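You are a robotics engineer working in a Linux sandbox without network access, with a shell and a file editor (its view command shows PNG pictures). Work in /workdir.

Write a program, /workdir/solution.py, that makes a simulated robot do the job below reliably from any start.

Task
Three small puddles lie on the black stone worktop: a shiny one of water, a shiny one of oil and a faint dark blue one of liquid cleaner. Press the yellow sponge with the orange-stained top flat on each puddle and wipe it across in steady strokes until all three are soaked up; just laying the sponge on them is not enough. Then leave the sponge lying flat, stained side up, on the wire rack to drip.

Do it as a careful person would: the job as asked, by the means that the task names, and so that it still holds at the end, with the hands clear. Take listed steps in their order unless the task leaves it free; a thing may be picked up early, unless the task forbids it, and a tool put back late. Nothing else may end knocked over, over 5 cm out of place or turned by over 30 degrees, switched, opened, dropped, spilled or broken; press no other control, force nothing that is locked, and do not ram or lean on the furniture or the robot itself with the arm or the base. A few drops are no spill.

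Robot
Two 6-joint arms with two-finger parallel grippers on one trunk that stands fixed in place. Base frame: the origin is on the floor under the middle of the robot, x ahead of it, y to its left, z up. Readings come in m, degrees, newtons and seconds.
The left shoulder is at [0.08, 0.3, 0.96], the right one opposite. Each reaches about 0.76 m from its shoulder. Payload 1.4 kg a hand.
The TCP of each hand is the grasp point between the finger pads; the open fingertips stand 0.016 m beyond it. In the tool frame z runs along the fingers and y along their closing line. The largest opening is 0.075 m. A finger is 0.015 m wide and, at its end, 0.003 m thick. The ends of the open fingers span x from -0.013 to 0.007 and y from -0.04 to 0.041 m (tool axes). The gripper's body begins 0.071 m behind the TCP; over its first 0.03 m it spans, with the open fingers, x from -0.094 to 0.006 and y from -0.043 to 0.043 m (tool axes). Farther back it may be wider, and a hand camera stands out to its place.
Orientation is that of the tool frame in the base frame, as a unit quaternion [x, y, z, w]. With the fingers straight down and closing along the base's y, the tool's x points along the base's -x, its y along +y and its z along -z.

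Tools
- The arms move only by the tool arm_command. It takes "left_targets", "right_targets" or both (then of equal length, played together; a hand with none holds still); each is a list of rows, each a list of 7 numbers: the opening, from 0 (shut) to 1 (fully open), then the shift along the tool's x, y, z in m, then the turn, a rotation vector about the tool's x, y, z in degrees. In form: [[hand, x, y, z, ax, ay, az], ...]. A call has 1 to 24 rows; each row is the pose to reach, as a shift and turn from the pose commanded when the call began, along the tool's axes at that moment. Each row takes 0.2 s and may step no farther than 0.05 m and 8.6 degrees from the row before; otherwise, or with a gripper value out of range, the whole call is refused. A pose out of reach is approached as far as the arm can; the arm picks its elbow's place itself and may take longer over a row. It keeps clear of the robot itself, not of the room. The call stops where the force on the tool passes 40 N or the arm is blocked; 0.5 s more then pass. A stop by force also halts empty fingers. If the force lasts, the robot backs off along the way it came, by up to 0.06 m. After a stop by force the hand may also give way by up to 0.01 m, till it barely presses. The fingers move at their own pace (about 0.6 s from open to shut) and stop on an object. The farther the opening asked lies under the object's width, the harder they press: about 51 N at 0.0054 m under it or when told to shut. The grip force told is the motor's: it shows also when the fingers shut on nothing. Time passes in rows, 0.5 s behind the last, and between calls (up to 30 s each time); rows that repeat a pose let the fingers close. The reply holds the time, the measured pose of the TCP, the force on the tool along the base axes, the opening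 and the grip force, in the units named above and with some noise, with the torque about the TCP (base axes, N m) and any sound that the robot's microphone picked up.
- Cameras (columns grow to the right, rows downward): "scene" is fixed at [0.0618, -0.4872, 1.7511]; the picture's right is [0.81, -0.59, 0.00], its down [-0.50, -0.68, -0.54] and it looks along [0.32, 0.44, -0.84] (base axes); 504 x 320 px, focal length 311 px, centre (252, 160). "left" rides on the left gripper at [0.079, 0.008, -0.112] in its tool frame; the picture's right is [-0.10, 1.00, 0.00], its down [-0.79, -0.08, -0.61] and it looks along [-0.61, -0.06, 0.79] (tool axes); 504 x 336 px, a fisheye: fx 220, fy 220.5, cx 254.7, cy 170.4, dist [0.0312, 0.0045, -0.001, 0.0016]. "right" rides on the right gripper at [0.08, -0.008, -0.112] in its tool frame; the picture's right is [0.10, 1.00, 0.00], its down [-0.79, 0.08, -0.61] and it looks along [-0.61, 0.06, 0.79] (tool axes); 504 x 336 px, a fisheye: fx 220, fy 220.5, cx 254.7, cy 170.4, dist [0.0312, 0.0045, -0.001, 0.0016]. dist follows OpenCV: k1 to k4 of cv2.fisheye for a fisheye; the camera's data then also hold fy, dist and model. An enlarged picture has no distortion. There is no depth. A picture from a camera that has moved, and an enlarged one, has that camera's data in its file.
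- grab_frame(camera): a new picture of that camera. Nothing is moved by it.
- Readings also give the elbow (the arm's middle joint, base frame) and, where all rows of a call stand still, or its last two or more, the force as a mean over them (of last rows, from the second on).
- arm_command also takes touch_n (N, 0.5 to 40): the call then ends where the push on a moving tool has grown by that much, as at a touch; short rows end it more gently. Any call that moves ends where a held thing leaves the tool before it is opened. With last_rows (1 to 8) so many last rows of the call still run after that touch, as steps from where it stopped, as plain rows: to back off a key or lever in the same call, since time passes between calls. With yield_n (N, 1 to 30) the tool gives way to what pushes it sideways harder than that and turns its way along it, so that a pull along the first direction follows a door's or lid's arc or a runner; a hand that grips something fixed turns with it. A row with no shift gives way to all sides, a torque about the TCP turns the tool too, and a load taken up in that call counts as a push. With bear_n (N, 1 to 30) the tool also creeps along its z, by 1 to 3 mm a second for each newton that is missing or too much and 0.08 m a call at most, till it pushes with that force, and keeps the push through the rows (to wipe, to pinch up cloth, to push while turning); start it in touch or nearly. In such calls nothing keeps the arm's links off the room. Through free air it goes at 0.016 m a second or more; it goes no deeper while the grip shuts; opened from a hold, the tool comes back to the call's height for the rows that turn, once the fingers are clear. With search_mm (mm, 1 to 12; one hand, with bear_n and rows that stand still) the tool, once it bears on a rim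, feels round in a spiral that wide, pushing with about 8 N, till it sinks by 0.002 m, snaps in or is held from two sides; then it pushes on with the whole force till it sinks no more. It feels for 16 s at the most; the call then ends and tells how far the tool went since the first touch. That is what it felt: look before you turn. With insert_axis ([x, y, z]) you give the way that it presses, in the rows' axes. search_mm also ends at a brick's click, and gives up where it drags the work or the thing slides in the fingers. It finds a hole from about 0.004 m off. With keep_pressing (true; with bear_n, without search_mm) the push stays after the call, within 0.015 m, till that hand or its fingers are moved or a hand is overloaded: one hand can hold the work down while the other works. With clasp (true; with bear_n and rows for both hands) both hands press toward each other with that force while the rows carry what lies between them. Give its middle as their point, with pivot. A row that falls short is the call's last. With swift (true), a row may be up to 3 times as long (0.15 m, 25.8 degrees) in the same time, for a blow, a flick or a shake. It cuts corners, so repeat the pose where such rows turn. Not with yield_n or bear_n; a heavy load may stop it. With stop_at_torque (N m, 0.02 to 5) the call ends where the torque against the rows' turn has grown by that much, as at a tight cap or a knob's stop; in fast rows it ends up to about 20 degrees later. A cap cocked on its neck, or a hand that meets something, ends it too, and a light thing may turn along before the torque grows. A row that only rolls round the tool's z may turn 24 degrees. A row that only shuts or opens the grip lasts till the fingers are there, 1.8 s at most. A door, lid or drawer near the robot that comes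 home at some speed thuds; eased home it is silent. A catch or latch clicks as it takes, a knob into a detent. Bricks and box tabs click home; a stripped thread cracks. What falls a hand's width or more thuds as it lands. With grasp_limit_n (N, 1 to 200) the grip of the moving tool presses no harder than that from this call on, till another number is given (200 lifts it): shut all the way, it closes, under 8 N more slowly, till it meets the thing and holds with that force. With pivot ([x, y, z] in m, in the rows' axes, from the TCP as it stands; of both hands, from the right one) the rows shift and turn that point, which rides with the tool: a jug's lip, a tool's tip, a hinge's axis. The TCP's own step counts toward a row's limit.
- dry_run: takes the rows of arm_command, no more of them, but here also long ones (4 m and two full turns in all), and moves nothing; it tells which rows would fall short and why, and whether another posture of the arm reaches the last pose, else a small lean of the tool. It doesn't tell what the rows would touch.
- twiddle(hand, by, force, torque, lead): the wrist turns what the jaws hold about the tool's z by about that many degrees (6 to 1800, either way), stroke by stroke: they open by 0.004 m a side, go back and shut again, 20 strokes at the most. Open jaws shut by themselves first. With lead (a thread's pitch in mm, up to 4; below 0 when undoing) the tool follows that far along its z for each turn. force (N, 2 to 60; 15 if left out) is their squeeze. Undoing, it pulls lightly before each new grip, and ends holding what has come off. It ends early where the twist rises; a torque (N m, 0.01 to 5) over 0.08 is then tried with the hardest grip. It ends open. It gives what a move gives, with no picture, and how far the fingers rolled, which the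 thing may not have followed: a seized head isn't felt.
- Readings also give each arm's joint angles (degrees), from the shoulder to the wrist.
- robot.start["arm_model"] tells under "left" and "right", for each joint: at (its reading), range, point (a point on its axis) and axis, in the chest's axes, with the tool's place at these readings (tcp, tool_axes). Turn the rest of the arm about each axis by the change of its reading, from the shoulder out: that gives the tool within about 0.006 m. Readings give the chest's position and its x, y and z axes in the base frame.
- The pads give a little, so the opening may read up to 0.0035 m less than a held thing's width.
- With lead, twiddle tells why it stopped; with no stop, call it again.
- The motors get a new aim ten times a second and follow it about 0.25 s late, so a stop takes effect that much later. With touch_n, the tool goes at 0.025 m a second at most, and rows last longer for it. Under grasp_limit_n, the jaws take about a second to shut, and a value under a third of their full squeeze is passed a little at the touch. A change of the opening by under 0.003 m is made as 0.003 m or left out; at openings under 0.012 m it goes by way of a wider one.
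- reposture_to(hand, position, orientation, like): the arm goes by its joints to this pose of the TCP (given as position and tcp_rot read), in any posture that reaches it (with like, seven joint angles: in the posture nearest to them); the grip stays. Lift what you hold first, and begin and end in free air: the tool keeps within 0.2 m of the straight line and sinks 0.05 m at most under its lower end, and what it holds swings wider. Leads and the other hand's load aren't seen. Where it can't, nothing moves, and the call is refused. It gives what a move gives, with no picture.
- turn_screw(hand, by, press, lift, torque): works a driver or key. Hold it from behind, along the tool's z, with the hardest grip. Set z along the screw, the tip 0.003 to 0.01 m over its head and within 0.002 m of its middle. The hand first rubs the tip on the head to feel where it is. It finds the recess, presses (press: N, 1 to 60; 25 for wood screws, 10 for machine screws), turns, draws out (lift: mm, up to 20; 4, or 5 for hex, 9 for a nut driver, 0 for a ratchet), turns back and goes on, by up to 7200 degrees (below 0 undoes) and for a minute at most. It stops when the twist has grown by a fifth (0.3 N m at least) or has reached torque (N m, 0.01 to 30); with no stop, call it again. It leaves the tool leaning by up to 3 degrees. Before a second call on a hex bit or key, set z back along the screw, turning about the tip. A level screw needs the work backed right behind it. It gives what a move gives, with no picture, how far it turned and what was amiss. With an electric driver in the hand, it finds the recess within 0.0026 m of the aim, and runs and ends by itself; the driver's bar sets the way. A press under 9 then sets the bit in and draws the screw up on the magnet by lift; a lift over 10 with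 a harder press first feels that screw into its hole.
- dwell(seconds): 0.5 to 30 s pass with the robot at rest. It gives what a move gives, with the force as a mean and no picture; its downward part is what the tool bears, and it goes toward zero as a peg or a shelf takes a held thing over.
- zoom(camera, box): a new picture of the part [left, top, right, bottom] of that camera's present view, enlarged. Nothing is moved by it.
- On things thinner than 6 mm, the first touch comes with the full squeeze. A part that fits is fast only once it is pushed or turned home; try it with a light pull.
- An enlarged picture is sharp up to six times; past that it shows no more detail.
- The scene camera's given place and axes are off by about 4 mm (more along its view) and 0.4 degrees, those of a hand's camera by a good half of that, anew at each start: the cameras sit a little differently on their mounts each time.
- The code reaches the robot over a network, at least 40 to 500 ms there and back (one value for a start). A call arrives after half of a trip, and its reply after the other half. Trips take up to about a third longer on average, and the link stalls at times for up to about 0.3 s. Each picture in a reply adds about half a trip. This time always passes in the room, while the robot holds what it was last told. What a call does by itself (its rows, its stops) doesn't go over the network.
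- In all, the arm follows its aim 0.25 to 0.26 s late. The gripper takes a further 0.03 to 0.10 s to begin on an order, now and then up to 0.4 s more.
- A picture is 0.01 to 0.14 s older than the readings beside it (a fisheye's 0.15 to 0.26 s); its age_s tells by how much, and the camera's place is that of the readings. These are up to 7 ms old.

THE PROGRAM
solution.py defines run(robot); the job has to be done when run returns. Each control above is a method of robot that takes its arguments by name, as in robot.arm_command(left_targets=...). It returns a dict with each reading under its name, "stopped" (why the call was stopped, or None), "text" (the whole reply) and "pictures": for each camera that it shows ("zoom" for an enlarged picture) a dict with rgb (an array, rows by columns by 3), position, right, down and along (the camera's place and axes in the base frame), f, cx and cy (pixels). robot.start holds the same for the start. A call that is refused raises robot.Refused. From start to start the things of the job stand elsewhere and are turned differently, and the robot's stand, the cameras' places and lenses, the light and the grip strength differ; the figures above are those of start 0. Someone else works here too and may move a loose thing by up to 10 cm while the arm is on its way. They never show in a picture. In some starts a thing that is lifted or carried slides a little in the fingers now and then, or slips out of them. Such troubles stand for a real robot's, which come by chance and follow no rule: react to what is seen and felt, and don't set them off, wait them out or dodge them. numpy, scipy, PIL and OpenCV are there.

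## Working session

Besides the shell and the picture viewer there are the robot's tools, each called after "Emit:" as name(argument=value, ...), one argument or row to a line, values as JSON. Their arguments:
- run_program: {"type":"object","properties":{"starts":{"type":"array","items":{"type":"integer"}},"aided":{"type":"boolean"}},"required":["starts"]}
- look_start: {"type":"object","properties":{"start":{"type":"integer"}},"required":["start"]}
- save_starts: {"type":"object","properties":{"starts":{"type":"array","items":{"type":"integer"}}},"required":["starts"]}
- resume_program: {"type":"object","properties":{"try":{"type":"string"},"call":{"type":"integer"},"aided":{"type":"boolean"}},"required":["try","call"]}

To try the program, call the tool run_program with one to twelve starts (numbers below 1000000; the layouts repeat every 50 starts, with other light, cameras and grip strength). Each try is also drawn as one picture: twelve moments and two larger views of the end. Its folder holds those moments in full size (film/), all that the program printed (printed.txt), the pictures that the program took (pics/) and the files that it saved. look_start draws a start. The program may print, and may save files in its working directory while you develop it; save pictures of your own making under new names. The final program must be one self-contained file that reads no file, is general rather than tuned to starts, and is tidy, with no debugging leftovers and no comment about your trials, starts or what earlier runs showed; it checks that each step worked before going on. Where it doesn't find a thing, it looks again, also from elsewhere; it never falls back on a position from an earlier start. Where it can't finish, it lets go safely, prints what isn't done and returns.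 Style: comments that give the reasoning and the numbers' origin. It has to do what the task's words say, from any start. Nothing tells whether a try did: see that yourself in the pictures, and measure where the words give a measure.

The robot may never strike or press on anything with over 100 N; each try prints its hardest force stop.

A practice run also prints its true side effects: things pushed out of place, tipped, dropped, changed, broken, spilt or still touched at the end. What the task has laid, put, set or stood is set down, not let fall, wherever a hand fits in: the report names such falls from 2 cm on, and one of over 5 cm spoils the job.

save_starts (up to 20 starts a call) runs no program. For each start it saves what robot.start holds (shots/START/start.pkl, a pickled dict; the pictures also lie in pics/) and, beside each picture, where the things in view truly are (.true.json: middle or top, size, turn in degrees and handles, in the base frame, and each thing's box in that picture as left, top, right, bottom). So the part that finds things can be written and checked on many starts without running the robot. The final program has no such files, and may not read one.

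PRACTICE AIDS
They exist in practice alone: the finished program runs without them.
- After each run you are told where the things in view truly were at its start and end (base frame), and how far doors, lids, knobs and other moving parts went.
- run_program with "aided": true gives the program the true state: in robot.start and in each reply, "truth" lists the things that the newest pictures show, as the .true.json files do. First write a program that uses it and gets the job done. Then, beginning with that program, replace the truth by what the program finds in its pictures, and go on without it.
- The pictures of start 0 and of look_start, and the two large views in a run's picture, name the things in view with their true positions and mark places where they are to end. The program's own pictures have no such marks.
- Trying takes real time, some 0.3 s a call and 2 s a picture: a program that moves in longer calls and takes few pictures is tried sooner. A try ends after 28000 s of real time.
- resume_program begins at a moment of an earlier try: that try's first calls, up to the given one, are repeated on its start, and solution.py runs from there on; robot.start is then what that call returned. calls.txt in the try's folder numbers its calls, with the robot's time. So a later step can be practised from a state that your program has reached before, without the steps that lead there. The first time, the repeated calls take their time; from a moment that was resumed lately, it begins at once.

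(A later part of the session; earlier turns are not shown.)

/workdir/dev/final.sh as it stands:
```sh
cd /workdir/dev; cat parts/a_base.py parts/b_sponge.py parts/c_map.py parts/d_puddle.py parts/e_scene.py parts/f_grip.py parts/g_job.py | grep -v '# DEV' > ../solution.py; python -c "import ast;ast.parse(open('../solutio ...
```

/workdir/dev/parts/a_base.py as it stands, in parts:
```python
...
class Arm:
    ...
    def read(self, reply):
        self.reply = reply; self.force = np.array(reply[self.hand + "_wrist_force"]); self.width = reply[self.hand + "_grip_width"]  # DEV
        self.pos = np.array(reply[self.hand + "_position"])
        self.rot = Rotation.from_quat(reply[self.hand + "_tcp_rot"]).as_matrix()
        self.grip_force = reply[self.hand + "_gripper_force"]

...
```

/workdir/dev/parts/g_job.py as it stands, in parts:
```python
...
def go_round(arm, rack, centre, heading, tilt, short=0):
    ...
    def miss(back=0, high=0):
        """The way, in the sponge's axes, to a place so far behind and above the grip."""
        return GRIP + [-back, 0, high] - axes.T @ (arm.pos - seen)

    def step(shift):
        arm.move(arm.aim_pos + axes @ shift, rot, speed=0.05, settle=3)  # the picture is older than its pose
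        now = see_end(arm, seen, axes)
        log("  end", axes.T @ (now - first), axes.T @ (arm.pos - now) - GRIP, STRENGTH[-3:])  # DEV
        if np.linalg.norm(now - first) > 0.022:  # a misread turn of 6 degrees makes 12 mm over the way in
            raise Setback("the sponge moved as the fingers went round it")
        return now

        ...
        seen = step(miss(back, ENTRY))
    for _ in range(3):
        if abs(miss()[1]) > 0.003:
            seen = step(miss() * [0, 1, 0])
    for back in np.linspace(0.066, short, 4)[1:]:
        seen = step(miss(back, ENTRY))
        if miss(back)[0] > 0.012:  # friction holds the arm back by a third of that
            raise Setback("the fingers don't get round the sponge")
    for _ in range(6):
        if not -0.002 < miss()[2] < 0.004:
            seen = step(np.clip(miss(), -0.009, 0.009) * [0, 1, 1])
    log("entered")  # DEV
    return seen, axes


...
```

```bash
cd /workdir/dev; cp -r parts parts_v8; python - <<'E'
p='parts/g_job.py'
s=open(p).read()
old='''    for _ in range(6):
        if not -0.002 < miss()[2] < 0.004:
            seen = step(np.clip(miss(), -0.009, 0.009) * [0, 1, 1])
'''
new='''    share = 1  # near full stretch the hand sinks or rises up to three times as far as told, so an overshoot halves this
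    for _ in range(6):
        before = miss()
        if not -0.002 < before[2] < 0.004:
            seen = step(np.clip(before, -0.009, 0.009) * [0, 1, share])
            share /= 2 if miss()[2] * before[2] < 0 else 1
'''
assert old in s
open(p,'w').write(s.replace(old,new))
E
sh final.sh; cat parts/b_sponge.py parts/c_map.py | grep -v '# DEV'
```

```text
1345 ../solution.py


# ---------------------------------------------------------------- the sponge in a picture

GOOD_FIT = 0.7  # nine tenths of the sponge's outline fit its shape, under two thirds of a cloth's or a cup's


def sponge_shape(radius=0.006, bevel=0.002):
    """Points whose hull is the sponge: a box with rounded corners and bevelled edges."""
    core = SPONGE / 2 - [radius, radius, bevel]
    rounding = [[(radius - inset) * np.cos(a), (radius - inset) * np.sin(a), inset]
                for inset in (0, bevel) for a in np.radians([0, 30, 60, 90])]
    return np.vstack([box_corners(0, core + offset) for offset in rounding])


def blurred(image, sigma):
    return cv2.GaussianBlur(image.astype(np.float32), (0, 0), sigma)


def disc(size):
    return cv2.getStructuringElement(cv2.MORPH_ELLIPSE, (int(size) | 1,) * 2)


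def pixels_per_metre(picture, point):
    return picture["f"] / ((point - picture["position"]) @ picture["along"])


def sponge_colours(rgb, blur):
    """How strongly each pixel shows one of the sponge's colours (0 if none), and whether that is yellow.

    The foam's yellow and the top's orange and green all lack blue, which stone and wire don't.
    Yellow has to be purer, because the foam casts a yellow glow on the stone round it.
    """
    red, green, blue = np.moveaxis(blurred(rgb, blur), -1, 0)
    bright = np.maximum(red, green)
    chroma = np.where(bright > blue, bright - np.minimum(red, blue), 0)
    yellow = (green > 0.74 * red) & (green < 1.1 * red)
    return chroma * (chroma > np.maximum(25, np.where(yellow, 0.34, 0.25) * bright)), yellow


def sponge_mask(picture, centre):
    """The sponge's silhouette near the expected centre, or None."""
    px = pixels_per_metre(picture, centre)
    chroma, yellow = sponge_colours(picture["rgb"], max(0.6, 0.0004 * px))
    u, v = project(picture, centre)
    rows, cols = np.indices(chroma.shape)
    near = (np.hypot(cols - u, rows - v) < SPONGE[0] / 2 * px) & (chroma > 0)
    if near.sum() < 0.0005 * px**2:  # a tenth of the top
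        return None
    # Set by the sponge's own colour, the level suits any light and leaves out its dim mirror image.
    mask = chroma > np.where(yellow, 0.45, 0.3) * np.percentile(chroma[near], 70)
    # Drop wires and specks (2 mm), bridge the dark seam under the top (7 mm), cut off tails (8 mm).
    mask = cv2.morphologyEx(mask.astype(np.uint8), cv2.MORPH_OPEN, disc(0.002 * px))
    mask = ndimage.binary_fill_holes(cv2.morphologyEx(mask, cv2.MORPH_CLOSE, disc(0.007 * px)))
    labels, count = ndimage.label(cv2.morphologyEx(mask.astype(np.uint8), cv2.MORPH_OPEN, disc(0.008 * px)))
    if count == 0:
        return None
    return labels == 1 + np.argmax(ndimage.sum(near, labels, np.arange(1, count + 1)))


def outward_normals(hull):
    normal = (np.roll(hull, -1, 0) - hull)[:, ::-1] * [1, -1]
    return normal / (np.linalg.norm(normal, axis=1, keepdims=True) + 1e-9)


def colour_edges(colourful, hull, reach, count):
    """At `count` places round a hull, the point within `reach` pixels where colour fades most steeply."""
    along = np.r_[0, np.cumsum(np.linalg.norm(np.roll(hull, -1, 0) - hull, axis=1))]
    at = np.linspace(0, along[-1], count, endpoint=False)
    start = np.stack([np.interp(at, along, np.r_[line, line[0]]) for line in hull.T], -1)
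    normal = outward_normals(hull)[np.searchsorted(along, at, "right") - 1]
    rays = start[:, None] + normal[:, None] * np.arange(-reach, reach, 0.25)[:, None]
    profile = ndimage.map_coordinates(colourful, [rays[..., 1] - 0.5, rays[..., 0] - 0.5], order=1, cval=np.nan)
    whole = np.isfinite(profile).all(1)
    return rays[whole, np.argmin(np.gradient(profile[whole], axis=1), 1)]


def fit_sponge(picture, mask, centre, rot, spread):
    """Fits the sponge's shape to its outline, first to the mask's and then to the exact colour edges.

    `spread` is how far the pose may stray from the one given: three shifts and three turns.
    Returns the centre, the rotation and the share of the outline that fits within 1.5 mm.
    """
    shape, px, count = sponge_shape(), pixels_per_metre(picture, centre), 120
    origin = np.full(6, 10.0)  # away from zero, since the solver's steps are relative to the values

    def pose(x):
        x = (x - origin) * spread
        return centre + x[:3], spin(x[3:]) @ rot

    def hull_at(x):
        middle, axes = pose(x)
        return cv2.convexHull(project(picture, middle + shape @ axes.T).astype(np.float32))[:, 0].astype(float)

    def gaps(x, edge):
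        hull = hull_at(x)
        normal = outward_normals(hull)
        return (edge @ normal.T - np.sum(hull * normal, 1)).max(1) / px

    def improve(x, edge, tolerance):
        def misfit(x):
            gap = gaps(x, edge) / tolerance  # weighed by its logarithm, a hidden stretch does little harm
            return np.r_[0.5 * np.sign(gap) * np.sqrt(np.log1p(gap**2)), x - origin]
        return least_squares(misfit, x, diff_step=1e-3, max_nfev=25).x

    contours, _ = cv2.findContours(mask.astype(np.uint8), cv2.RETR_EXTERNAL, cv2.CHAIN_APPROX_NONE)
    edge = max(contours, key=len)[:, 0]
    edge = edge[np.all((edge > 0) & (edge < np.array(mask.shape[::-1]) - 1), axis=1)] + 0.5
    x = improve(origin, edge[::1 + len(edge) // count], 0.004)
    colourful = np.sqrt(np.ptp(blurred(picture["rgb"], max(1.0, 0.0005 * px)), axis=-1) + 10)
    for reach in (0.007, 0.004, 0.003):
        edge = colour_edges(colourful, hull_at(x), reach * px, count)
        x = improve(x, edge, reach / 4)
    return *pose(x), np.sum(np.abs(gaps(x, edge)) < 0.0015) / count


def sampled(picture, image, points):
    """An image's values where the picture shows a grid of points."""
    return cv2.remap(image.astype(np.float32), project(picture, points).astype(np.float32) - 0.5, None, cv2.INTER_CUBIC)


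def stain_is_up(picture, mask, centre, rot):
    """Whether the upper face is more orange than the sides: the stain's hue lies about 12 degrees under the foam's."""
    corners = project(picture, centre + box_corners(SPONGE[2] / 2 * UP, SPONGE / 2 * [1, 1, 0]) @ rot.T)
    top = cv2.fillConvexPoly(np.zeros(mask.shape, np.uint8), cv2.convexHull(corners.astype(np.int32)), 1) > 0
    red, green, blue = np.moveaxis(blurred(picture["rgb"], 1), -1, 0)
    hue = np.degrees(np.arctan2(np.sqrt(3) * (green - blue), 2 * red - green - blue))
    return np.median(hue[mask & top]) < np.median(hue[mask & ~top]) - 2


def slopes(picture, image, line, way, steps):
    """How steeply an image changes along `way`, at each of the steps from each point of a line."""
    return np.gradient(sampled(picture, image, line[:, None] + steps[:, None] * way), axis=1)


def finger_offset(picture, pos, rot):
    """How far to the side a hand's camera sees its own open fingers, since it sits askew on its mount."""
    steps = np.arange(-0.007, 0.0071, 0.00025)
    z = np.arange(-0.03, 0.012, 0.001)
    offsets = []
    for y in (-OPENING / 2, OPENING / 2):
        edge = pos + np.c_[0.65 * z - 0.016, np.full_like(z, y), z] @ rot.T  # a finger's slanted inner edge
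        slope = np.linalg.norm(slopes(picture, picture["rgb"], edge, rot[:, 1], steps), axis=-1)
        offsets.append(steps[np.argmax(np.median(slope, axis=0))])
    return np.mean(offsets) if np.ptp(offsets) < 0.004 else 0.0  # only if both fingers tell the same


def fit_end(picture, centre, rot):
    """The sponge's centre as a hand's camera sees it from close behind, within 16 mm of the one given.

    From there the fingers and the mirror image spoil the outline, but the near end's yellow face is
    clear. Its two sides give the sideways place and, by their distance, the range; the seam
    under the top, 8 mm above the middle, gives the height.
    """
    red, green, blue = np.moveaxis(np.log(blurred(picture["rgb"], 0.8) + 8), -1, 0)
    foam = np.minimum(red, green)
    steps = np.arange(-0.016, 0.0161, 0.00025)
    seam = np.array([-SPONGE[0] / 2, 0, 0.008])

    def edge(image, middle, half, way):
        line = centre + (middle + np.linspace(-1, 1, 15)[:, None] * half) @ rot.T
        slope = np.median(slopes(picture, image, line, rot @ way, steps), axis=0)
        slope *= ndimage.gaussian_filter1d(slope, 16) < 0  # a fall has to last 4 mm, unlike the shadow under the foam
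        if slope.min() > -0.012:  # the foam's edges fall by 0.03 to 0.1 a step, the stone's veins by under 0.01
            raise Setback("the sponge isn't in front of the hand's camera")
        return steps[np.argmin(slope)]

    up = edge(foam, seam, [0, 0.015, 0], UP)
    # The sides are sought in the middle of the foam, 5 mm in from the end, where the rounded corners end.
    right, left = (edge(foam - blue, seam + [0.005, side * SPONGE[1] / 2, up - 0.011], 0.007 * UP, [0, side, 0])
                   for side in (-1, 1))
    seen = centre + rot @ (seam + [0, (left - right) / 2, up])
    scale = SPONGE[1] / (SPONGE[1] + left + right)
    return picture["position"] + (seen - picture["position"]) * scale - rot @ seam


# ---------------------------------------------------------------- the worktop from above

PITCH = 0.001                                   # cell of the top views, so their sizes in cells are millimetres
AREA = np.array([[0.30, 0.88], [-0.44, 0.46]])  # x and y range searched: a little more than the arms can reach


def map_points(height=TABLE):
    xs, ys = (np.arange(low, high, PITCH) for low, high in AREA)
    return np.stack([*np.meshgrid(xs, ys, indexing="ij"), np.full((len(xs), len(ys)), height)], -1)


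def top_view(pictures, points):
    """The colour that the pictures show at each point, blended over their borders, and where they show any."""
    total, weight = np.zeros(points.shape, np.float32), np.zeros(points.shape[:2], np.float32)
    for picture in pictures:
        pixel = project(picture, points).astype(np.float32) - 0.5
        inside = np.minimum(pixel, np.array(picture["rgb"].shape[1::-1]) - 1 - pixel).min(-1).clip(0, 20)
        total += inside[..., None] * cv2.remap(picture["rgb"], pixel, None, cv2.INTER_LINEAR)
        weight += inside
    return total / np.maximum(weight, 1e-6)[..., None], weight > 0


def brightness(rgb):
    """On a log scale, so that differences don't depend on the light; the 8 tames the grain in the dark."""
    return np.log(rgb.mean(-1) + 8)


def pattern(rgb, seen):
    """Joints, veins and puddles' edges, clipped so that a glare counts no more than they do."""
    detail = blurred(brightness(rgb), 3) - blurred(brightness(rgb), 12)
    return np.tanh(detail / 0.1) * ndimage.binary_erosion(seen, iterations=12)


def camera_error(pictures, reference):
    """The turn by which a hand camera's pose is misread, found by matching the scene camera's top view."""
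    points = map_points()
    own = pattern(*top_view(pictures, points))
    camera = pictures[0]["position"]
    wanted = (pattern(reference.rgb, reference.covered) * reference.stone)[::5, ::5]
    rays = points[::5, ::5][wanted != 0] - camera
    wanted = wanted[wanted != 0]

    def mismatch(error):
        places = along_ray(pictures[0], camera + rays @ spin(error).T, TABLE)[:, :2]
        return -wanted @ ndimage.map_coordinates(own, ((places - AREA[:, 0]) / PITCH).T, order=1)

    # The robot's description allows for 6 degrees.
    coarse = min(itertools.product(range(-6, 7), range(-6, 7), (-4, 0, 4)), key=mismatch)
    options = {"initial_simplex": coarse + np.eye(4, 3), "xatol": 0.05}
    return spin(minimize(mismatch, coarse, method="Nelder-Mead", options=options).x)


class Rack:
    """The wire rack, by the middle of its top and the heading of its long side."""

    def __init__(self, centre, heading):
        self.centre, self.heading = centre, heading
        self.axes = turn("z", heading)

    def corners(self):
        return box_corners(self.centre - RACK[2] / 2 * UP, RACK / 2, self.heading)

    def inset(self, points):
        """How far points lie inside the rack's outline; negative outside."""
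        local = (points - self.centre) @ self.axes
        return (RACK[:2] / 2 - np.abs(local[..., :2])).min(-1)

    def overlap(self, centre, heading):
        """How far a sponge at this place reaches over the rack; negative if it is clear of it."""
        return self.inset(sponge_corners(centre, heading)).max()

    def props(self, centre, heading):
        """Whether a sponge at this place leans on the rim, by more than the 6 mm of its rounded corner."""
        return self.inset(centre) <= 0 and self.overlap(centre, heading) > 0.006

    def resting(self, centre, heading):
        """Height of the middle, and rotation, of a sponge that lies at this place."""
        if not self.props(centre, heading):
            return TABLE + RACK[2] * (self.inset(centre) > 0) + SPONGE[2] / 2, turn("z", heading)
        local = (centre - self.centre) @ self.axes
        side = np.argmax(np.abs(local[:2]) - RACK[:2] / 2)
        outward = self.axes[:, side] * np.sign(local[side])
        extent = ((sponge_corners(centre, heading) - centre) @ outward).max()
        slope = np.arctan2(RACK[2], extent - self.inset(centre))
        lean = spin(np.cross(UP, outward) * np.degrees(slope))
        return TABLE + extent * np.sin(slope) + SPONGE[2] / 2 * np.cos(slope), lean @ turn("z", heading)


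def find_rack(pictures):
    """The rack-sized rectangle that is best filled with parallel wires, or None."""
    view, seen = top_view(pictures, map_points(TABLE + RACK[2] - 0.0045))  # the rim's middle lies that much lower
    grey = blurred(brightness(view), 0.7)
    # A wire is under 7 mm wide and 40 % brighter than the stone; the gaps between wires are under 15 mm.
    wire = grey - cv2.morphologyEx(grey, cv2.MORPH_OPEN, np.ones((7, 7))) > 0.35
    grid = cv2.morphologyEx(wire.astype(np.uint8), cv2.MORPH_CLOSE, disc(15))
    # With their angle doubled, the slopes of parallel wires add up, while those of creases cancel out.
    down, across = np.gradient(grey)
    doubled = (down + 1j * across) ** 2
    lined = ndimage.gaussian_filter(doubled / (np.abs(doubled) + 0.003), 12)
    grid = np.where(seen, grid * np.clip(np.abs(lined) / 0.15, 0, 1) - 0.5, 0).astype(np.float32)
    main = np.degrees(np.angle(np.sum((lined**2)[grid > 0]))) / 4
    size = np.round(RACK[1::-1] / PITCH).astype(int)
    side = int(np.hypot(*grid.shape))
    best, rack = 0.15, None  # a whole rack scores about 0.5, bare stone under 0
    for heading in (main, main + 90):
        axes = turn("z", -heading)[:2, :2]
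        to_map = np.c_[axes, (np.array(grid.shape[::-1]) - axes @ (side, side)) / 2]
        square = cv2.warpAffine(grid, to_map, (side, side), flags=cv2.WARP_INVERSE_MAP)
        inner, outer = (cv2.boxFilter(square, -1, box.tolist(), normalize=False, borderType=cv2.BORDER_CONSTANT)
                        for box in (size, size + 30))
        _, score, _, at = cv2.minMaxLoc((2 * inner - outer) / size.prod())  # wires within, none just outside
        if score > best:
            middle = AREA[:, 0] + PITCH * (to_map @ [*at, 1])[::-1]
            best, rack = score, Rack(np.r_[middle, TABLE + RACK[2]], heading)
    return rack
```

```bash
cd /workdir/dev; cat parts/d_puddle.py parts/e_scene.py | grep -v '# DEV'
```

```text
# ---------------------------------------------------------------- the puddles

# The least step in its sign (see View) by which a liquid has to stand out from the stone round it:
# about 40 % of the step that it usually makes, and above the stone's own mottling.
LIQUIDS = {"water": 0.12, "oil": 0.025, "cleaner": 0.12}
UNSEEN = -9.0  # below any sign's value, so it sorts first


def circle(radius, count):
    angles = 2 * np.pi * np.arange(count) / count
    return np.round(radius / PITCH * np.c_[np.cos(angles), np.sin(angles)]).astype(int)


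class View:
    """One camera's top view of the worktop, with a sign of each liquid in each cell."""

    def __init__(self, pictures, things):
        self.points = map_points()
        self.rgb, self.covered = top_view(pictures, self.points)
        smooth = blurred(cv2.medianBlur(self.rgb.round().astype(np.uint8), 9), 2)  # without specks and joints
        red, green, blue = np.moveaxis(np.log(smooth + 8), -1, 0)
        light = (red + green + blue) / 3
        self.redness = red - green
        # Water is paler than the stone, oil yellower and a little darker, and the cleaner bluer.
        self.signs = {"water": light, "oil": (red + 2 * green) / 3 - blue - 0.1 * light, "cleaner": blue - red}
        # Things hide the stone behind them, and their mirror images tint it in front of them.
        hidden = np.zeros(light.shape, np.uint8)
        for corners in things:
            flat = along_ray(pictures[0], np.vstack([corners, corners * [1, 1, -1] + 2 * TABLE * UP]), TABLE)
            cells = ((flat[:, :2] - AREA[:, 0]) / PITCH)[:, ::-1].astype(np.int32)
            cv2.fillConvexPoly(hidden, cv2.convexHull(cells), 1)
        seen = self.covered & (cv2.dilate(hidden, np.ones((9, 9))) == 0)
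        # Tape, cups and glare are over 2.5 times as bright as the stone; no puddle is.
        self.stone = seen & (light < np.percentile(light[seen], 25) + np.log(2.5))

    def near(self, cell, radius):
        return np.linalg.norm(self.points - self.points[cell], axis=-1) < radius

    def samples(self, liquid, rows, cols):
        """Sorted signs within and round a puddle at these cells; the puddles measure 6 to 9 cm across."""
        pad = 60
        signs = np.pad(np.where(self.stone, self.signs[liquid], UNSEEN), pad, constant_values=UNSEEN)
        within = np.vstack([circle(0.008, 6), circle(0.016, 10), circle(0.022, 14)])
        return [np.sort(signs[np.add.outer(rows + pad, ring[:, 0]), np.add.outer(cols + pad, ring[:, 1])], -1)
                for ring in (within, circle(0.052, 36))]

    def spots(self, liquid):
        """All that looks like a puddle of this liquid."""
        rows, cols = np.mgrid[:self.stone.shape[0]:3, :self.stone.shape[1]:3]
        within, around = self.samples(liquid, rows, cols)
        # Three quarters of the inside have to beat nearly all of the ring, half of which has to be in view.
        score = np.where(around[..., 18] > UNSEEN, within[..., 7] - around[..., -5], UNSEEN)
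        peaks = (score == ndimage.maximum_filter(score, 21)) & (score > LIQUIDS[liquid])
        spots = [Spot(self, liquid, *peak) for peak in zip(score[peaks], zip(rows[peaks], cols[peaks]))]
        # A puddle covers well over 10 cm2, and none is redder than the stone, as an orange thing's mirror image is.
        return [spot for spot in spots if len(spot.points) * PITCH**2 > 0.001 and np.median(self.redness[spot.wet])
                < np.median(self.redness[self.stone & self.near(spot.cell, 0.1)]) + 0.1]


class Spot:
    """A puddle as one view shows it."""

    def __init__(self, view, liquid, score, cell):
        self.view, self.liquid, self.score, self.cell = view, liquid, score, cell
        within, self.around = (np.median(signs[signs > UNSEEN]) for signs in view.samples(liquid, *cell))
        self.contrast = within - self.around
        wet = (view.signs[liquid] > self.around + 0.4 * self.contrast) & view.stone & view.near(cell, 0.06)
        labels, _ = ndimage.label(ndimage.binary_opening(wet, np.ones((5, 5))))
        self.wet = np.isin(labels, labels[view.near(cell, 0.025)]) & (labels > 0)
        self.points = view.points[self.wet]

    def compare(self, later):
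        """The cells that are wet in a later view from the same place, and those that can be judged at all.

        Judging by the change cancels the stone's mottling: a wet cell has kept its sign, or has
        gained it because the sponge pushed liquid there. The strokes reach 10 cm from the middle.
        """
        judged = self.view.stone & later.stone & self.view.near(self.cell, 0.1)
        ring = judged & ~self.view.near(self.cell, 0.06)
        first, now = self.view.signs[self.liquid], later.signs[self.liquid]
        now = now - (np.median((now - first)[ring]) if ring.any() else 0)  # the exposure may have changed
        change = (now - first) / self.contrast
        wet = np.where(self.wet, change > -0.3, change > 0.5) & (now > self.around + 0.5 * self.contrast)
        return wet & judged, judged


def agreed(spots):
    """The clearest two spots that different views show at one place, or None; a glare shifts with the view."""
    pairs = [(a, b) for a, b in itertools.combinations(spots, 2)
             if a.view is not b.view and np.linalg.norm(a.points.mean(0) - b.points.mean(0)) < 0.025]
    return max(pairs, key=lambda pair: min(spot.score for spot in pair), default=None)


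def remains_of(pair, later_views):
    """What is left of a puddle, in patches at least 7 mm wide."""
    wet, judged = np.swapaxes([spot.compare(later_views[spot.view]) for spot in pair], 0, 1)
    # Where the puddle lay one view will do if the other doesn't deny it; elsewhere the
    # sponge's yellow glow can pass for oil, so there it takes both.
    left = np.where(pair[0].wet | pair[1].wet, wet.any(0) & ~(judged & ~wet).any(0), wet.all(0))
    return pair[0].view.points[ndimage.binary_opening(left, np.ones((7, 7)))]


# ---------------------------------------------------------------- looking

# Where the hands look from, in turn: hand, bearing from its shoulder, distance from it, tilt.
VIEWPOINTS = [("right", 10, 0.365, 24), ("right", 31, 0.405, 28), ("left", -10, 0.365, 24), ("left", -31, 0.405, 28)]


class Look:
    """What a camera sees from where it stands now: its whole picture and enlarged tiles of it."""

    def __init__(self, robot, camera):
        self.robot, self.camera = robot, camera
        self.whole = robot.grab_frame(camera=camera)["pictures"][camera]
        self.tiles = []
        self.error = np.eye(3)

    def corrected(self, picture):
        return {**picture, **{axis: self.error.T @ picture[axis] for axis in ("right", "down", "along")}}

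    def correct(self, error):
        self.error = error
        self.whole, *self.tiles = map(self.corrected, [self.whole, *self.tiles])

    def zoom(self, pixels):
        """The enlarged box round these pixels, in a list that is empty if the box lies out of view."""
        size = self.whole["rgb"].shape[1::-1]
        low, high = (np.clip(bound(pixels, 0), 0, size).astype(int).tolist() for bound in (np.min, np.max))
        if min(np.subtract(high, low)) < 12:
            return []
        return [self.corrected(self.robot.zoom(camera=self.camera, box=low + high)["pictures"]["zoom"])]

    def close_up(self, centre, half):
        return self.zoom(project(self.whole, box_corners(centre, half)))


def orange_patches(picture):
    """Middles of the orange patches that could be the sponge's top, the likeliest first."""
    points = map_points(TABLE + SPONGE[2])
    rgb, _ = top_view([picture], points)
    chroma, yellow = sponge_colours(rgb, 1.5)
    labels, count = ndimage.label(ndimage.binary_opening((chroma > 0.35 * rgb[..., 0]) & ~yellow, np.ones((7, 7))))
    patches = [points[labels == label] for label in range(1, count + 1)]
    # The stain covers about three quarters of the top, and most of it may be hidden.
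    sizes = [len(patch) * PITCH**2 / (0.75 * SPONGE[0] * SPONGE[1]) for patch in patches]
    return [patches[i].mean(0) for i in np.argsort(np.abs(np.log(sizes))) if 0.15 < sizes[i] < 2.5]


def find_sponge(look, rack):
    """Centre and heading of the sponge, if it lies stained side up, or None."""
    spread = [0.02, 0.02, 0.01, 0.5, 0.5, 40]
    best, sponge = GOOD_FIT, None
    for patch in orange_patches(look.whole)[:3]:
        centre = patch - SPONGE[2] / 2 * UP
        for close in look.close_up(centre, [0.08, 0.08, 0.025]):
            mask = sponge_mask(close, centre)
            if mask is None:
                continue
            fits = [fit_sponge(close, mask, centre, turn("z", heading), spread) for heading in (0, 60, 120)]
            centre, rot, share = max(fits, key=lambda fit: fit[2])
            # One picture gives a ray, not a depth. What the sponge rests on fixes its height and lean.
            for _ in range(2):
                height, rot = rack.resting(centre, heading_of(rot))
                centre, rot, share = fit_sponge(close, mask, along_ray(close, centre, height), rot, spread)
                centre = along_ray(close, centre, height)
            if share > best and stain_is_up(close, mask, centre, rot):
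                best, sponge = share, (centre, heading_of(rot))
    return sponge


class Scene:
    """What is known of the worktop. All places are as the scene camera sees them."""

    def __init__(self, robot, arms):
        self.robot, self.arms = robot, arms
        self.overview = self.rack = self.sponge = None
        self.front = None  # the rack's near edge as first seen: the worktop reaches at least that near
        self.camera_errors = {}
        self.first_views = []

    def things(self):
        return ([self.rack.corners()] if self.rack else []) + ([sponge_corners(*self.sponge)] if self.sponge else [])

    def stand_back(self, but=None):
        for arm in self.arms.values():
            if arm is not but:
                arm.stand_back()

    def looks(self):
        """The scene camera's last look and then, for as long as the caller asks, new ones from the hands."""
        yield self.overview
        for viewpoint in VIEWPOINTS:
            hand, bearing, distance, tilt = viewpoint
            arm = self.arms[hand]
            self.stand_back(but=arm)
            arm.opening = 1.0
            arm.swing_to(bearing)
            arm.move(arm.linkage.base + distance * unit(bearing) + (TABLE + 0.2) * UP,
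                     tool_rotation(-15 * arm.outward, tilt), settle=2)
            look = Look(self.robot, hand)
            for left in (70, 235):  # the half of the picture that the fingers leave free
                look.tiles += look.zoom([(left, 0), (left + 200, 165)])
            # Reckoned once, while the puddles are there to match; the arm comes back to the same posture.
            if viewpoint not in self.camera_errors:
                self.camera_errors[viewpoint] = camera_error(look.tiles, View(self.overview.tiles, self.things()))
            look.correct(self.camera_errors[viewpoint])
            yield look

    def survey(self):
        """Finds the rack and the sponge anew, from elsewhere too if the scene camera doesn't show them."""
        self.stand_back()
        self.overview = Look(self.robot, "scene")
        half = np.ptp(AREA, axis=1) / [4, 6]  # in 2 by 3 tiles, wires and puddles' edges are sharp
        for tile in itertools.product((1, 3), (1, 3, 5)):
            self.overview.tiles += self.overview.close_up([*AREA[:, 0] + half * tile, TABLE], [*half, 0])
        self.rack = self.sponge = None
        for look in self.looks():
            self.rack = self.rack or find_rack(look.tiles)
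            self.sponge = self.rack and find_sponge(look, self.rack)
            if self.sponge:
                self.front = self.front or self.rack.corners()[:, 0].min()
                return self.stand_back()  # a hand that has looked would be in the other one's way
        raise GiveUp("no sponge is to be seen lying stained side up" if self.rack else "no rack is to be seen")

    def check_rack(self):
        """As long as the rack stays put, the scene camera shows its wires in the very same pixels."""
        x, y = np.meshgrid(np.linspace(-0.5, 0.5, 120), np.linspace(-0.5, 0.5, 80), indexing="ij")
        points = self.rack.centre + (np.stack([x, y, 0 * x], -1) * RACK) @ self.rack.axes.T
        wires = []
        for picture in self.overview.whole, Look(self.robot, "scene").whole:
            grey = brightness(picture["rgb"])
            wires.append(sampled(picture, grey - blurred(grey, 2), points).reshape(3, -1))
        # The arm may hide some of the rack, so one unchanged third of it is enough.
        if max(np.corrcoef(*third)[0, 1] for third in zip(*wires)) < 0.5:
            raise Setback("the rack has been moved")

    def views(self):
        self.survey()
        return (View(look.tiles, self.things()) for look in self.looks())

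    def find_puddles(self, liquids):
        """For each of the liquids that is found, the two spots that agree on it."""
        self.first_views, puddles = [], {}
        spots = {liquid: [] for liquid in liquids}
        for view in self.views():
            self.first_views.append(view)
            for liquid in liquids:
                spots[liquid] += view.spots(liquid)
                puddles[liquid] = agreed(spots[liquid])
            if all(puddles.values()):
                break
        return {liquid: pair for liquid, pair in puddles.items() if pair}

    def still_wet(self, puddles):
        """The wet points of each puddle of which more than a few drops (1 cm2, a fiftieth) are left."""
        later_views = dict(zip(self.first_views, self.views()))
        remains = {liquid: remains_of(pair, later_views) for liquid, pair in puddles.items()}
        return {liquid: points for liquid, points in remains.items() if len(points) * PITCH**2 > 0.0001}
```

```bash
cd /workdir/dev; python - <<'E'
p='parts/g_job.py'
s=open(p).read()
old='''    share = 1  # near full stretch the hand sinks or rises up to three times as far as told, so an overshoot halves this
    for _ in range(6):
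        before = miss()
        if not -0.002 < before[2] < 0.004:
            seen = step(np.clip(before, -0.009, 0.009) * [0, 1, share])
            share /= 2 if miss()[2] * before[2] < 0 else 1
'''
new='''    # Near full stretch the hand sinks or rises up to three times as far as told, so an overshoot halves the steps.
    gain = 1
    for _ in range(6):
        before = miss()
        if not -0.002 < before[2] < 0.004:
            seen = step(np.clip(before, -0.009, 0.009) * [0, 1, gain])
            if miss()[2] * before[2] < 0:
                gain /= 2
'''
assert old in s
open(p,'w').write(s.replace(old,new))
E
sh final.sh; cd ..; grep -n -i "DEV\|log(\|truth\|trial\|start [0-9]\|print" solution.py; python -m pyflakes solution.py 2>&1 | head; md5sum solution.py; sed -n '/^def go_round/,/^def tow/p' solution.py
```

```text
1347 ../solution.py
406:    red, green, blue = np.moveaxis(np.log(blurred(picture["rgb"], 0.8) + 8), -1, 0)
452:    return np.log(rgb.mean(-1) + 8)
565:        red, green, blue = np.moveaxis(np.log(smooth + 8), -1, 0)
578:        self.stone = seen & (light < np.percentile(light[seen], 25) + np.log(2.5))
690:    return [patches[i].mean(0) for i in np.argsort(np.abs(np.log(sizes))) if 0.15 < sizes[i] < 2.5]
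1344:            print(f"Not done: {name} ({reason}).")
python3.13: No module named pyflakes
06ca39a636f0600ae194b0c9b7cdd84f  solution.py
def go_round(arm, rack, centre, heading, tilt, short=0):
    """Brings the open fingers round the sponge; returns its centre and axes as the hand sees them.

    They have 5 mm to spare on each side, less than the arm's error, and a finger that lands on an edge
    would tip the sponge. So they come in from its end, with a look and a correction at every step.
    """
    pos, rot = grip_pose(centre, rack.resting(centre, heading)[1], tilt)
    above = pos - HOVER * unit(heading) + 0.06 * UP
    arm.opening = 1.0
    arm.swing_to(arm.bearing(above))
    arm.move(above, rot, settle=2)
    first, axes = sight(arm, rack, centre, heading)
    _, rot = grip_pose(first, axes, tilt)

    def miss(back=0, high=0):
        """The way, in the sponge's axes, to a place so far behind and above the grip."""
        return GRIP + [-back, 0, high] - axes.T @ (arm.pos - seen)

    def step(shift):
        arm.move(arm.aim_pos + axes @ shift, rot, speed=0.05, settle=3)  # the picture is older than its pose
        now = see_end(arm, seen, axes)
        if np.linalg.norm(now - first) > 0.022:  # a misread turn of 6 degrees makes 12 mm over the way in
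            raise Setback("the sponge moved as the fingers went round it")
        return now

    seen = first
    for back in 0.092, 0.079, 0.066:  # at the last, the fingertips are 10 mm short of its end
        seen = step(miss(back, ENTRY))
    for _ in range(3):
        if abs(miss()[1]) > 0.003:
            seen = step(miss() * [0, 1, 0])
    for back in np.linspace(0.066, short, 4)[1:]:
        seen = step(miss(back, ENTRY))
        if miss(back)[0] > 0.012:  # friction holds the arm back by a third of that
            raise Setback("the fingers don't get round the sponge")
    # Near full stretch the hand sinks or rises up to three times as far as told, so an overshoot halves the steps.
    gain = 1
    for _ in range(6):
        before = miss()
        if not -0.002 < before[2] < 0.004:
            seen = step(np.clip(before, -0.009, 0.009) * [0, 1, gain])
            if miss()[2] * before[2] < 0:
                gain /= 2
    return seen, axes


def tow(arm, rack, centre, heading, tilt, short, goal, twist):
```

```bash
cd /workdir; python - <<'E'
import ast,builtins,symtable,re,collections
src=open('solution.py').read()
t=symtable.symtable(src,'s','exec')
glob={s.get_name() for s in t.get_symbols() if s.is_assigned() or s.is_imported() or s.is_namespace()}
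used=set()
def walk(t):
    for s in t.get_symbols():
        if s.is_referenced() and (s.is_global() or t.get_type()=='module'):
            used.add(s.get_name())
            if s.get_name() not in glob and not hasattr(builtins,s.get_name()): print('undefined',s.get_name(),t.get_name())
        if t.get_type()=='function' and s.is_local() and not s.is_referenced() and s.get_name() not in('_','self') and not s.get_name().startswith('.'):
            # may be used by nested scopes
            def free(c): return any(s.get_name() in k.get_frees() if k.get_type()=='function' else False or free(k) for k in c.get_children())
            if not free(t): print('unused local',s.get_name(),t.get_name())
    for c in t.get_children(): walk(c)
walk(t)
print('unused globals',glob-used)
attrs=collections.Counter()
tree=ast.parse(src)
st={n.attr for n in ast.walk(tree) if isinstance(n,ast.Attribute) and isinstance(n.ctx,ast.Store)}
ld={n.attr for n in ast.walk(tree) if isinstance(n,ast.Attribute) and isinstance(n.ctx,ast.Load)}
print('stored never loaded',st-ld)
meth={f.name for c in ast.walk(tree) if isinstance(c,ast.ClassDef) for f in c.body if isinstance(f,ast.FunctionDef)}
print('unused methods',meth-ld)
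print([a for a in ('reply','force','width') if a in ld])
E
cp solution.py dev/solution_final1.py
```

```text
unused local core sponge_shape
unused local rows samples
unused local cols samples
unused local signs samples
unused local later_views remains_of
unused local labels orange_patches
unused local later_views still_wet
unused local mask see_sponge
unused local start lanes
unused local end lanes
unused local offset nudge
unused globals {'run'}
stored never loaded set()
unused methods {'__init__'}
[]
```

Emit:
run_program(
  starts=[600,601,602,603,604,605,606,607,608,609,610,611],
)

```text
start 600: the program ran to its end; ended at 454 s after 378 calls; force stops 0; side effects: none; picture: runs/061_start600/film.png
truly, at the start (base frame, m): sponge middle [0.587, -0.041, 0.917]; drying rack top [0.593, 0.171, 0.918], turned 179.0 degrees; drying rack middle [0.593, 0.171, 0.909], turned 179.0 degrees
truly, at the end (base frame, m): sponge middle [0.59, 0.16, 0.935]; drying rack top [0.593, 0.171, 0.918], turned 179.0 degrees
truly, parts that move: top left island unit drawer slides from 0 (shut) to 475 (open) mm: 0 at the start, 0 to 0 on the way, 0 at the end; second left island unit drawer slides from 0 (shut) to 475 (open) mm: 0 at the start, 0 to 0 on the way, 0 at the end; third left island unit drawer slides from 0 (shut) to 475 (open) mm: 0 at the start, 0 to 0 on the way, 0 at the end; middle island unit drawer slides from 0 (shut) to 475 (open) mm: 0 at the start, 0 to 0 on the way, 0 at the end

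start 601: the program ran to its end; ended at 442 s after 422 calls; force stops 0; side effects: none; picture: runs/061_start601/film.png
truly, at the start (base frame, m): sponge middle [0.577, 0.0, 0.917]; drying rack top [0.6, 0.21, 0.918], turned 0.0 degrees; drying rack middle [0.6, 0.21, 0.909], turned 0.0 degrees; middle island unit drawer middle [0.567, -0.6, 0.768], slid to 0.0 (shut 0.0, open 0.475)
truly, at the end (base frame, m): sponge middle [0.601, 0.199, 0.935]; drying rack top [0.6, 0.21, 0.918], turned 0.0 degrees
truly, parts that move: middle island unit drawer slides from 0 (shut) to 475 (open) mm: 0 at the start, 0 to 0 on the way, 0 at the end; top left island unit drawer slides from 0 (shut) to 475 (open) mm: 0 at the start, 0 to 0 on the way, 0 at the end; second left island unit drawer slides from 0 (shut) to 475 (open) mm: 0 at the start, 0 to 0 on the way, 0 at the end; third left island unit drawer slides from 0 (shut) to 475 (open) mm: 0 at the start, 0 to 0 on the way, 0 at the end

start 602: the program ran to its end; ended at 455 s after 371 calls; force stops 0; side effects: none; picture: runs/061_start602/film.png
truly, at the start (base frame, m): sponge middle [0.569, -0.039, 0.917]; drying rack top [0.6, 0.16, 0.918], turned 0.0 degrees; drying rack middle [0.6, 0.16, 0.909], turned 0.0 degrees
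truly, at the end (base frame, m): sponge middle [0.605, 0.171, 0.935]; drying rack top [0.6, 0.16, 0.918], turned 0.0 degrees
truly, parts that move: top left island unit drawer slides from 0 (shut) to 475 (open) mm: 0 at the start, 0 to 0 on the way, 0 at the end; second left island unit drawer slides from 0 (shut) to 475 (open) mm: 0 at the start, 0 to 0 on the way, 0 at the end; third left island unit drawer slides from 0 (shut) to 475 (open) mm: 0 at the start, 0 to 0 on the way, 0 at the end; middle island unit drawer slides from 0 (shut) to 475 (open) mm: 0 at the start, 0 to 0 on the way, 0 at the end

start 603: the program ran to its end; ended at 591 s after 453 calls; force stops 0; side effects: none; picture: runs/061_start603/film.png
truly, at the start (base frame, m): sponge middle [0.646, -0.085, 0.917]; drying rack top [0.65, 0.11, 0.918], turned 0.0 degrees; drying rack middle [0.65, 0.11, 0.909], turned 0.0 degrees; top left island unit drawer middle [0.617, -0.09, 0.769], slid to 0.0 (shut 0.0, open 0.475)
truly, at the end (base frame, m): sponge middle [0.646, 0.104, 0.935]; drying rack top [0.65, 0.11, 0.918], turned 0.0 degrees
truly, parts that move: top left island unit drawer slides from 0 (shut) to 475 (open) mm: 0 at the start, 0 to 0 on the way, 0 at the end; second left island unit drawer slides from 0 (shut) to 475 (open) mm: 0 at the start, 0 to 0 on the way, 0 at the end; third left island unit drawer slides from 0 (shut) to 475 (open) mm: 0 at the start, 0 to 0 on the way, 0 at the end; middle island unit drawer slides from 0 (shut) to 475 (open) mm: 0 at the start, 0 to 0 on the way, 0 at the end

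start 604: the program ran to its end; ended at 444 s after 399 calls; force stops 0; side effects: none; picture: runs/061_start604/film.png
truly, at the start (base frame, m): sponge middle [0.647, -0.081, 0.917]; drying rack top [0.65, 0.11, 0.918], turned 0.0 degrees; drying rack middle [0.65, 0.11, 0.909], turned 0.0 degrees; top left island unit drawer middle [0.617, -0.09, 0.769], slid to 0.0 (shut 0.0, open 0.475)
truly, at the end (base frame, m): sponge middle [0.645, 0.116, 0.935]; drying rack top [0.65, 0.11, 0.918], turned 0.0 degrees
truly, parts that move: top left island unit drawer slides from 0 (shut) to 475 (open) mm: 0 at the start, 0 to 0 on the way, 0 at the end; second left island unit drawer slides from 0 (shut) to 475 (open) mm: 0 at the start, 0 to 0 on the way, 0 at the end; third left island unit drawer slides from 0 (shut) to 475 (open) mm: 0 at the start, 0 to 0 on the way, 0 at the end; middle island unit drawer slides from 0 (shut) to 475 (open) mm: 0 at the start, 0 to 0 on the way, 0 at the end

start 605: the program ran to its end; ended at 511 s after 445 calls; force stops 0; side effects: none; picture: runs/061_start605/film.png
truly, at the start (base frame, m): sponge middle [0.653, -0.09, 0.917]; drying rack top [0.65, 0.11, 0.918], turned 0.0 degrees; drying rack middle [0.65, 0.11, 0.909], turned 0.0 degrees; top left island unit drawer middle [0.617, -0.09, 0.769], slid to 0.0 (shut 0.0, open 0.475)
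truly, at the end (base frame, m): sponge middle [0.649, 0.103, 0.935]; drying rack top [0.65, 0.11, 0.918], turned 0.0 degrees
truly, parts that move: top left island unit drawer slides from 0 (shut) to 475 (open) mm: 0 at the start, 0 to 0 on the way, 0 at the end; second left island unit drawer slides from 0 (shut) to 475 (open) mm: 0 at the start, 0 to 0 on the way, 0 at the end; third left island unit drawer slides from 0 (shut) to 475 (open) mm: 0 at the start, 0 to 0 on the way, 0 at the end; middle island unit drawer slides from 0 (shut) to 475 (open) mm: 0 at the start, 0 to 0 on the way, 0 at the end

start 606: the program ran to its end; ended at 517 s after 430 calls; force stops 0; side effects: none; picture: runs/061_start606/film.png
truly, at the start (base frame, m): sponge middle [0.563, -0.037, 0.917]; drying rack top [0.599, 0.177, 0.918], turned 5.0 degrees; drying rack middle [0.599, 0.177, 0.909], turned 5.0 degrees
truly, at the end (base frame, m): sponge middle [0.606, 0.18, 0.935]; drying rack top [0.598, 0.178, 0.918], turned 4.0 degrees
truly, parts that move: top left island unit drawer slides from 0 (shut) to 475 (open) mm: 0 at the start, 0 to 0 on the way, 0 at the end; second left island unit drawer slides from 0 (shut) to 475 (open) mm: 0 at the start, 0 to 0 on the way, 0 at the end; third left island unit drawer slides from 0 (shut) to 475 (open) mm: 0 at the start, 0 to 0 on the way, 0 at the end; middle island unit drawer slides from 0 (shut) to 475 (open) mm: 0 at the start, 0 to 0 on the way, 0 at the end

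start 607: the program ran to its end; ended at 580 s after 435 calls; force stops 0; side effects: none; picture: runs/061_start607/film.png
truly, at the start (base frame, m): sponge middle [0.599, -0.092, 0.917]; drying rack top [0.6, 0.11, 0.918], turned 0.0 degrees; drying rack middle [0.6, 0.11, 0.909], turned 0.0 degrees
truly, at the end (base frame, m): sponge middle [0.604, 0.109, 0.935]; drying rack top [0.6, 0.11, 0.918], turned 0.0 degrees
truly, parts that move: top left island unit drawer slides from 0 (shut) to 475 (open) mm: 0 at the start, 0 to 0 on the way, 0 at the end; second left island unit drawer slides from 0 (shut) to 475 (open) mm: 0 at the start, 0 to 0 on the way, 0 at the end; third left island unit drawer slides from 0 (shut) to 475 (open) mm: 0 at the start, 0 to 0 on the way, 0 at the end; middle island unit drawer slides from 0 (shut) to 475 (open) mm: 0 at the start, 0 to 0 on the way, 0 at the end

start 608: the program ran to its end; ended at 588 s after 516 calls; force stops 0; side effects: none; picture: runs/061_start608/film.png
truly, at the start (base frame, m): sponge middle [0.622, -0.083, 0.917]; drying rack top [0.65, 0.11, 0.918], turned 0.0 degrees; drying rack middle [0.65, 0.11, 0.909], turned 0.0 degrees; top left island unit drawer middle [0.617, -0.09, 0.769], slid to 0.0 (shut 0.0, open 0.475)
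truly, at the end (base frame, m): sponge middle [0.66, 0.114, 0.935]; drying rack top [0.649, 0.112, 0.918], turned -1.0 degrees
truly, parts that move: top left island unit drawer slides from 0 (shut) to 475 (open) mm: 0 at the start, 0 to 0 on the way, 0 at the end; second left island unit drawer slides from 0 (shut) to 475 (open) mm: 0 at the start, 0 to 0 on the way, 0 at the end; third left island unit drawer slides from 0 (shut) to 475 (open) mm: 0 at the start, 0 to 0 on the way, 0 at the end; middle island unit drawer slides from 0 (shut) to 475 (open) mm: 0 at the start, 0 to 0 on the way, 0 at the end

start 609: the program ran to its end; ended at 451 s after 381 calls; force stops 0; side effects: none; picture: runs/061_start609/film.png
truly, at the start (base frame, m): sponge middle [0.601, -0.08, 0.917]; drying rack top [0.6, 0.11, 0.918], turned 0.0 degrees; drying rack middle [0.6, 0.11, 0.909], turned 0.0 degrees
truly, at the end (base frame, m): sponge middle [0.599, 0.101, 0.935]; drying rack top [0.6, 0.11, 0.918], turned 0.0 degrees
truly, parts that move: top left island unit drawer slides from 0 (shut) to 475 (open) mm: 0 at the start, 0 to 0 on the way, 0 at the end; second left island unit drawer slides from 0 (shut) to 475 (open) mm: 0 at the start, 0 to 0 on the way, 0 at the end; third left island unit drawer slides from 0 (shut) to 475 (open) mm: 0 at the start, 0 to 0 on the way, 0 at the end; middle island unit drawer slides from 0 (shut) to 475 (open) mm: 0 at the start, 0 to 0 on the way, 0 at the end

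start 610: the program ran to its end; ended at 450 s after 380 calls; force stops 0; side effects: none; picture: runs/061_start610/film.png
truly, at the start (base frame, m): sponge middle [0.581, -0.049, 0.917]; drying rack top [0.6, 0.16, 0.918], turned 0.0 degrees; drying rack middle [0.6, 0.16, 0.909], turned 0.0 degrees
truly, at the end (base frame, m): sponge middle [0.575, 0.155, 0.935]; drying rack top [0.6, 0.16, 0.918], turned 0.0 degrees
truly, parts that move: top left island unit drawer slides from 0 (shut) to 475 (open) mm: 0 at the start, 0 to 0 on the way, 0 at the end; second left island unit drawer slides from 0 (shut) to 475 (open) mm: 0 at the start, 0 to 0 on the way, 0 at the end; third left island unit drawer slides from 0 (shut) to 475 (open) mm: 0 at the start, 0 to 0 on the way, 0 at the end; middle island unit drawer slides from 0 (shut) to 475 (open) mm: 0 at the start, 0 to 0 on the way, 0 at the end

start 611: the program ran to its end; ended at 464 s after 413 calls; force stops 0; side effects: none; picture: runs/061_start611/film.png
truly, at the start (base frame, m): sponge middle [0.584, -0.023, 0.917]; drying rack top [0.6, 0.16, 0.918], turned 0.0 degrees; drying rack middle [0.6, 0.16, 0.909], turned 0.0 degrees
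truly, at the end (base frame, m): sponge middle [0.592, 0.163, 0.935]; drying rack top [0.6, 0.16, 0.918], turned 0.0 degrees
truly, parts that move: top left island unit drawer slides from 0 (shut) to 475 (open) mm: 0 at the start, 0 to 0 on the way, 0 at the end; second left island unit drawer slides from 0 (shut) to 475 (open) mm: 0 at the start, 0 to 0 on the way, 0 at the end; third left island unit drawer slides from 0 (shut) to 475 (open) mm: 0 at the start, 0 to 0 on the way, 0 at the end; middle island unit drawer slides from 0 (shut) to 475 (open) mm: 0 at the start, 0 to 0 on the way, 0 at the end
```

```bash
cd /workdir/dev; wc -c ../runs/061*/printed.txt; python ends.py 061 3; cp ../view/a.png ../view/e.png; python t_ring2.py 061; cat ends.py t_ring2.py
```

```text
0 ../runs/061_start600/printed.txt
0 ../runs/061_start601/printed.txt
0 ../runs/061_start602/printed.txt
0 ../runs/061_start603/printed.txt
0 ../runs/061_start604/printed.txt
0 ../runs/061_start605/printed.txt
0 ../runs/061_start606/printed.txt
0 ../runs/061_start607/printed.txt
0 ../runs/061_start608/printed.txt
0 ../runs/061_start609/printed.txt
0 ../runs/061_start610/printed.txt
0 ../runs/061_start611/printed.txt
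0 total
# ends.py RUNS [cols] : top view of the first and the last survey of each run
from replay import *
import replay
ims=[]
for d in runs(sys.argv[1]):
    P=[p for p in pics(d) if p[0]>0]; code=''.join({'zoom':'z','scene':'s'}.get(p[1],'h') for p in P)
    M=list(re.finditer(r's(z{5,6})',code)); s=int(d.split('start')[1])
    T=json.load(open(f'../shots/{s%50}/pics/000_scene.true.json'))['things']; rk=[t for t in T if 'rack' in t['name']][0]['top']
    replay.AREA=np.array([[rk[0]-0.27,rk[0]+0.09],[rk[1]-0.42,rk[1]+0.14]])
    for m in ([M[0],M[-1]] if len(sys.argv)>3 else [M[-1]]):
        im,ok=top_view([LP(p[2]) for p in P[m.start(1):m.end(1)]],map_points())
        v=np.ascontiguousarray(gam(np.clip(im*1.5,0,255),0.8)[::-1,::-1])[:358,:558].copy(); cv2.putText(v,str(s),(3,14),0,0.5,(255,255,0),1); ims.append(v)
save('../view/a.png',tile(ims,int(sys.argv[2]) if len(sys.argv)>2 else 3))
from replay import *
ims=[]
for d in runs(sys.argv[1]):
    P=[p for p in pics(d) if p[0]>0]; code=''.join({'zoom':'z','scene':'s'}.get(p[1],'h') for p in P)
    s=int(d.split('start')[1]); T=json.load(open(f'../shots/{s%50}/pics/000_scene.true.json'))['things']
    H=list(re.finditer(r'h(zz)(?!z)',code)); M=list(re.finditer(r's(z{5,6})',code))
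    rk=[t for t in T if 'rack' in t['name']][0]['top']
    xs,ys=np.arange(rk[0]-0.2,rk[0]-0.04,0.0006),np.arange(rk[1]-0.27,rk[1]-0.11,0.0006)
    pts=np.stack([*np.meshgrid(xs,ys,indexing='ij'),np.full((len(xs),len(ys)),TABLE)],-1)[:266,:266]
    for m in ((M[-1],H[-1]) if H else ()):
        im,ok=top_view([LP(p[2]) for p in P[m.start(1):m.end(1)]],pts)
        med=np.median(im[ok]) if ok.any() else 1
        v=np.ascontiguousarray(np.clip((im-med)*2.2*90/med+110,0,255).astype(np.uint8)[::-1,::-1]); cv2.putText(v,str(s),(3,14),0,0.5,(255,255,0),1); ims.append(v)
save('../view/a.png',tile(ims,6))
```

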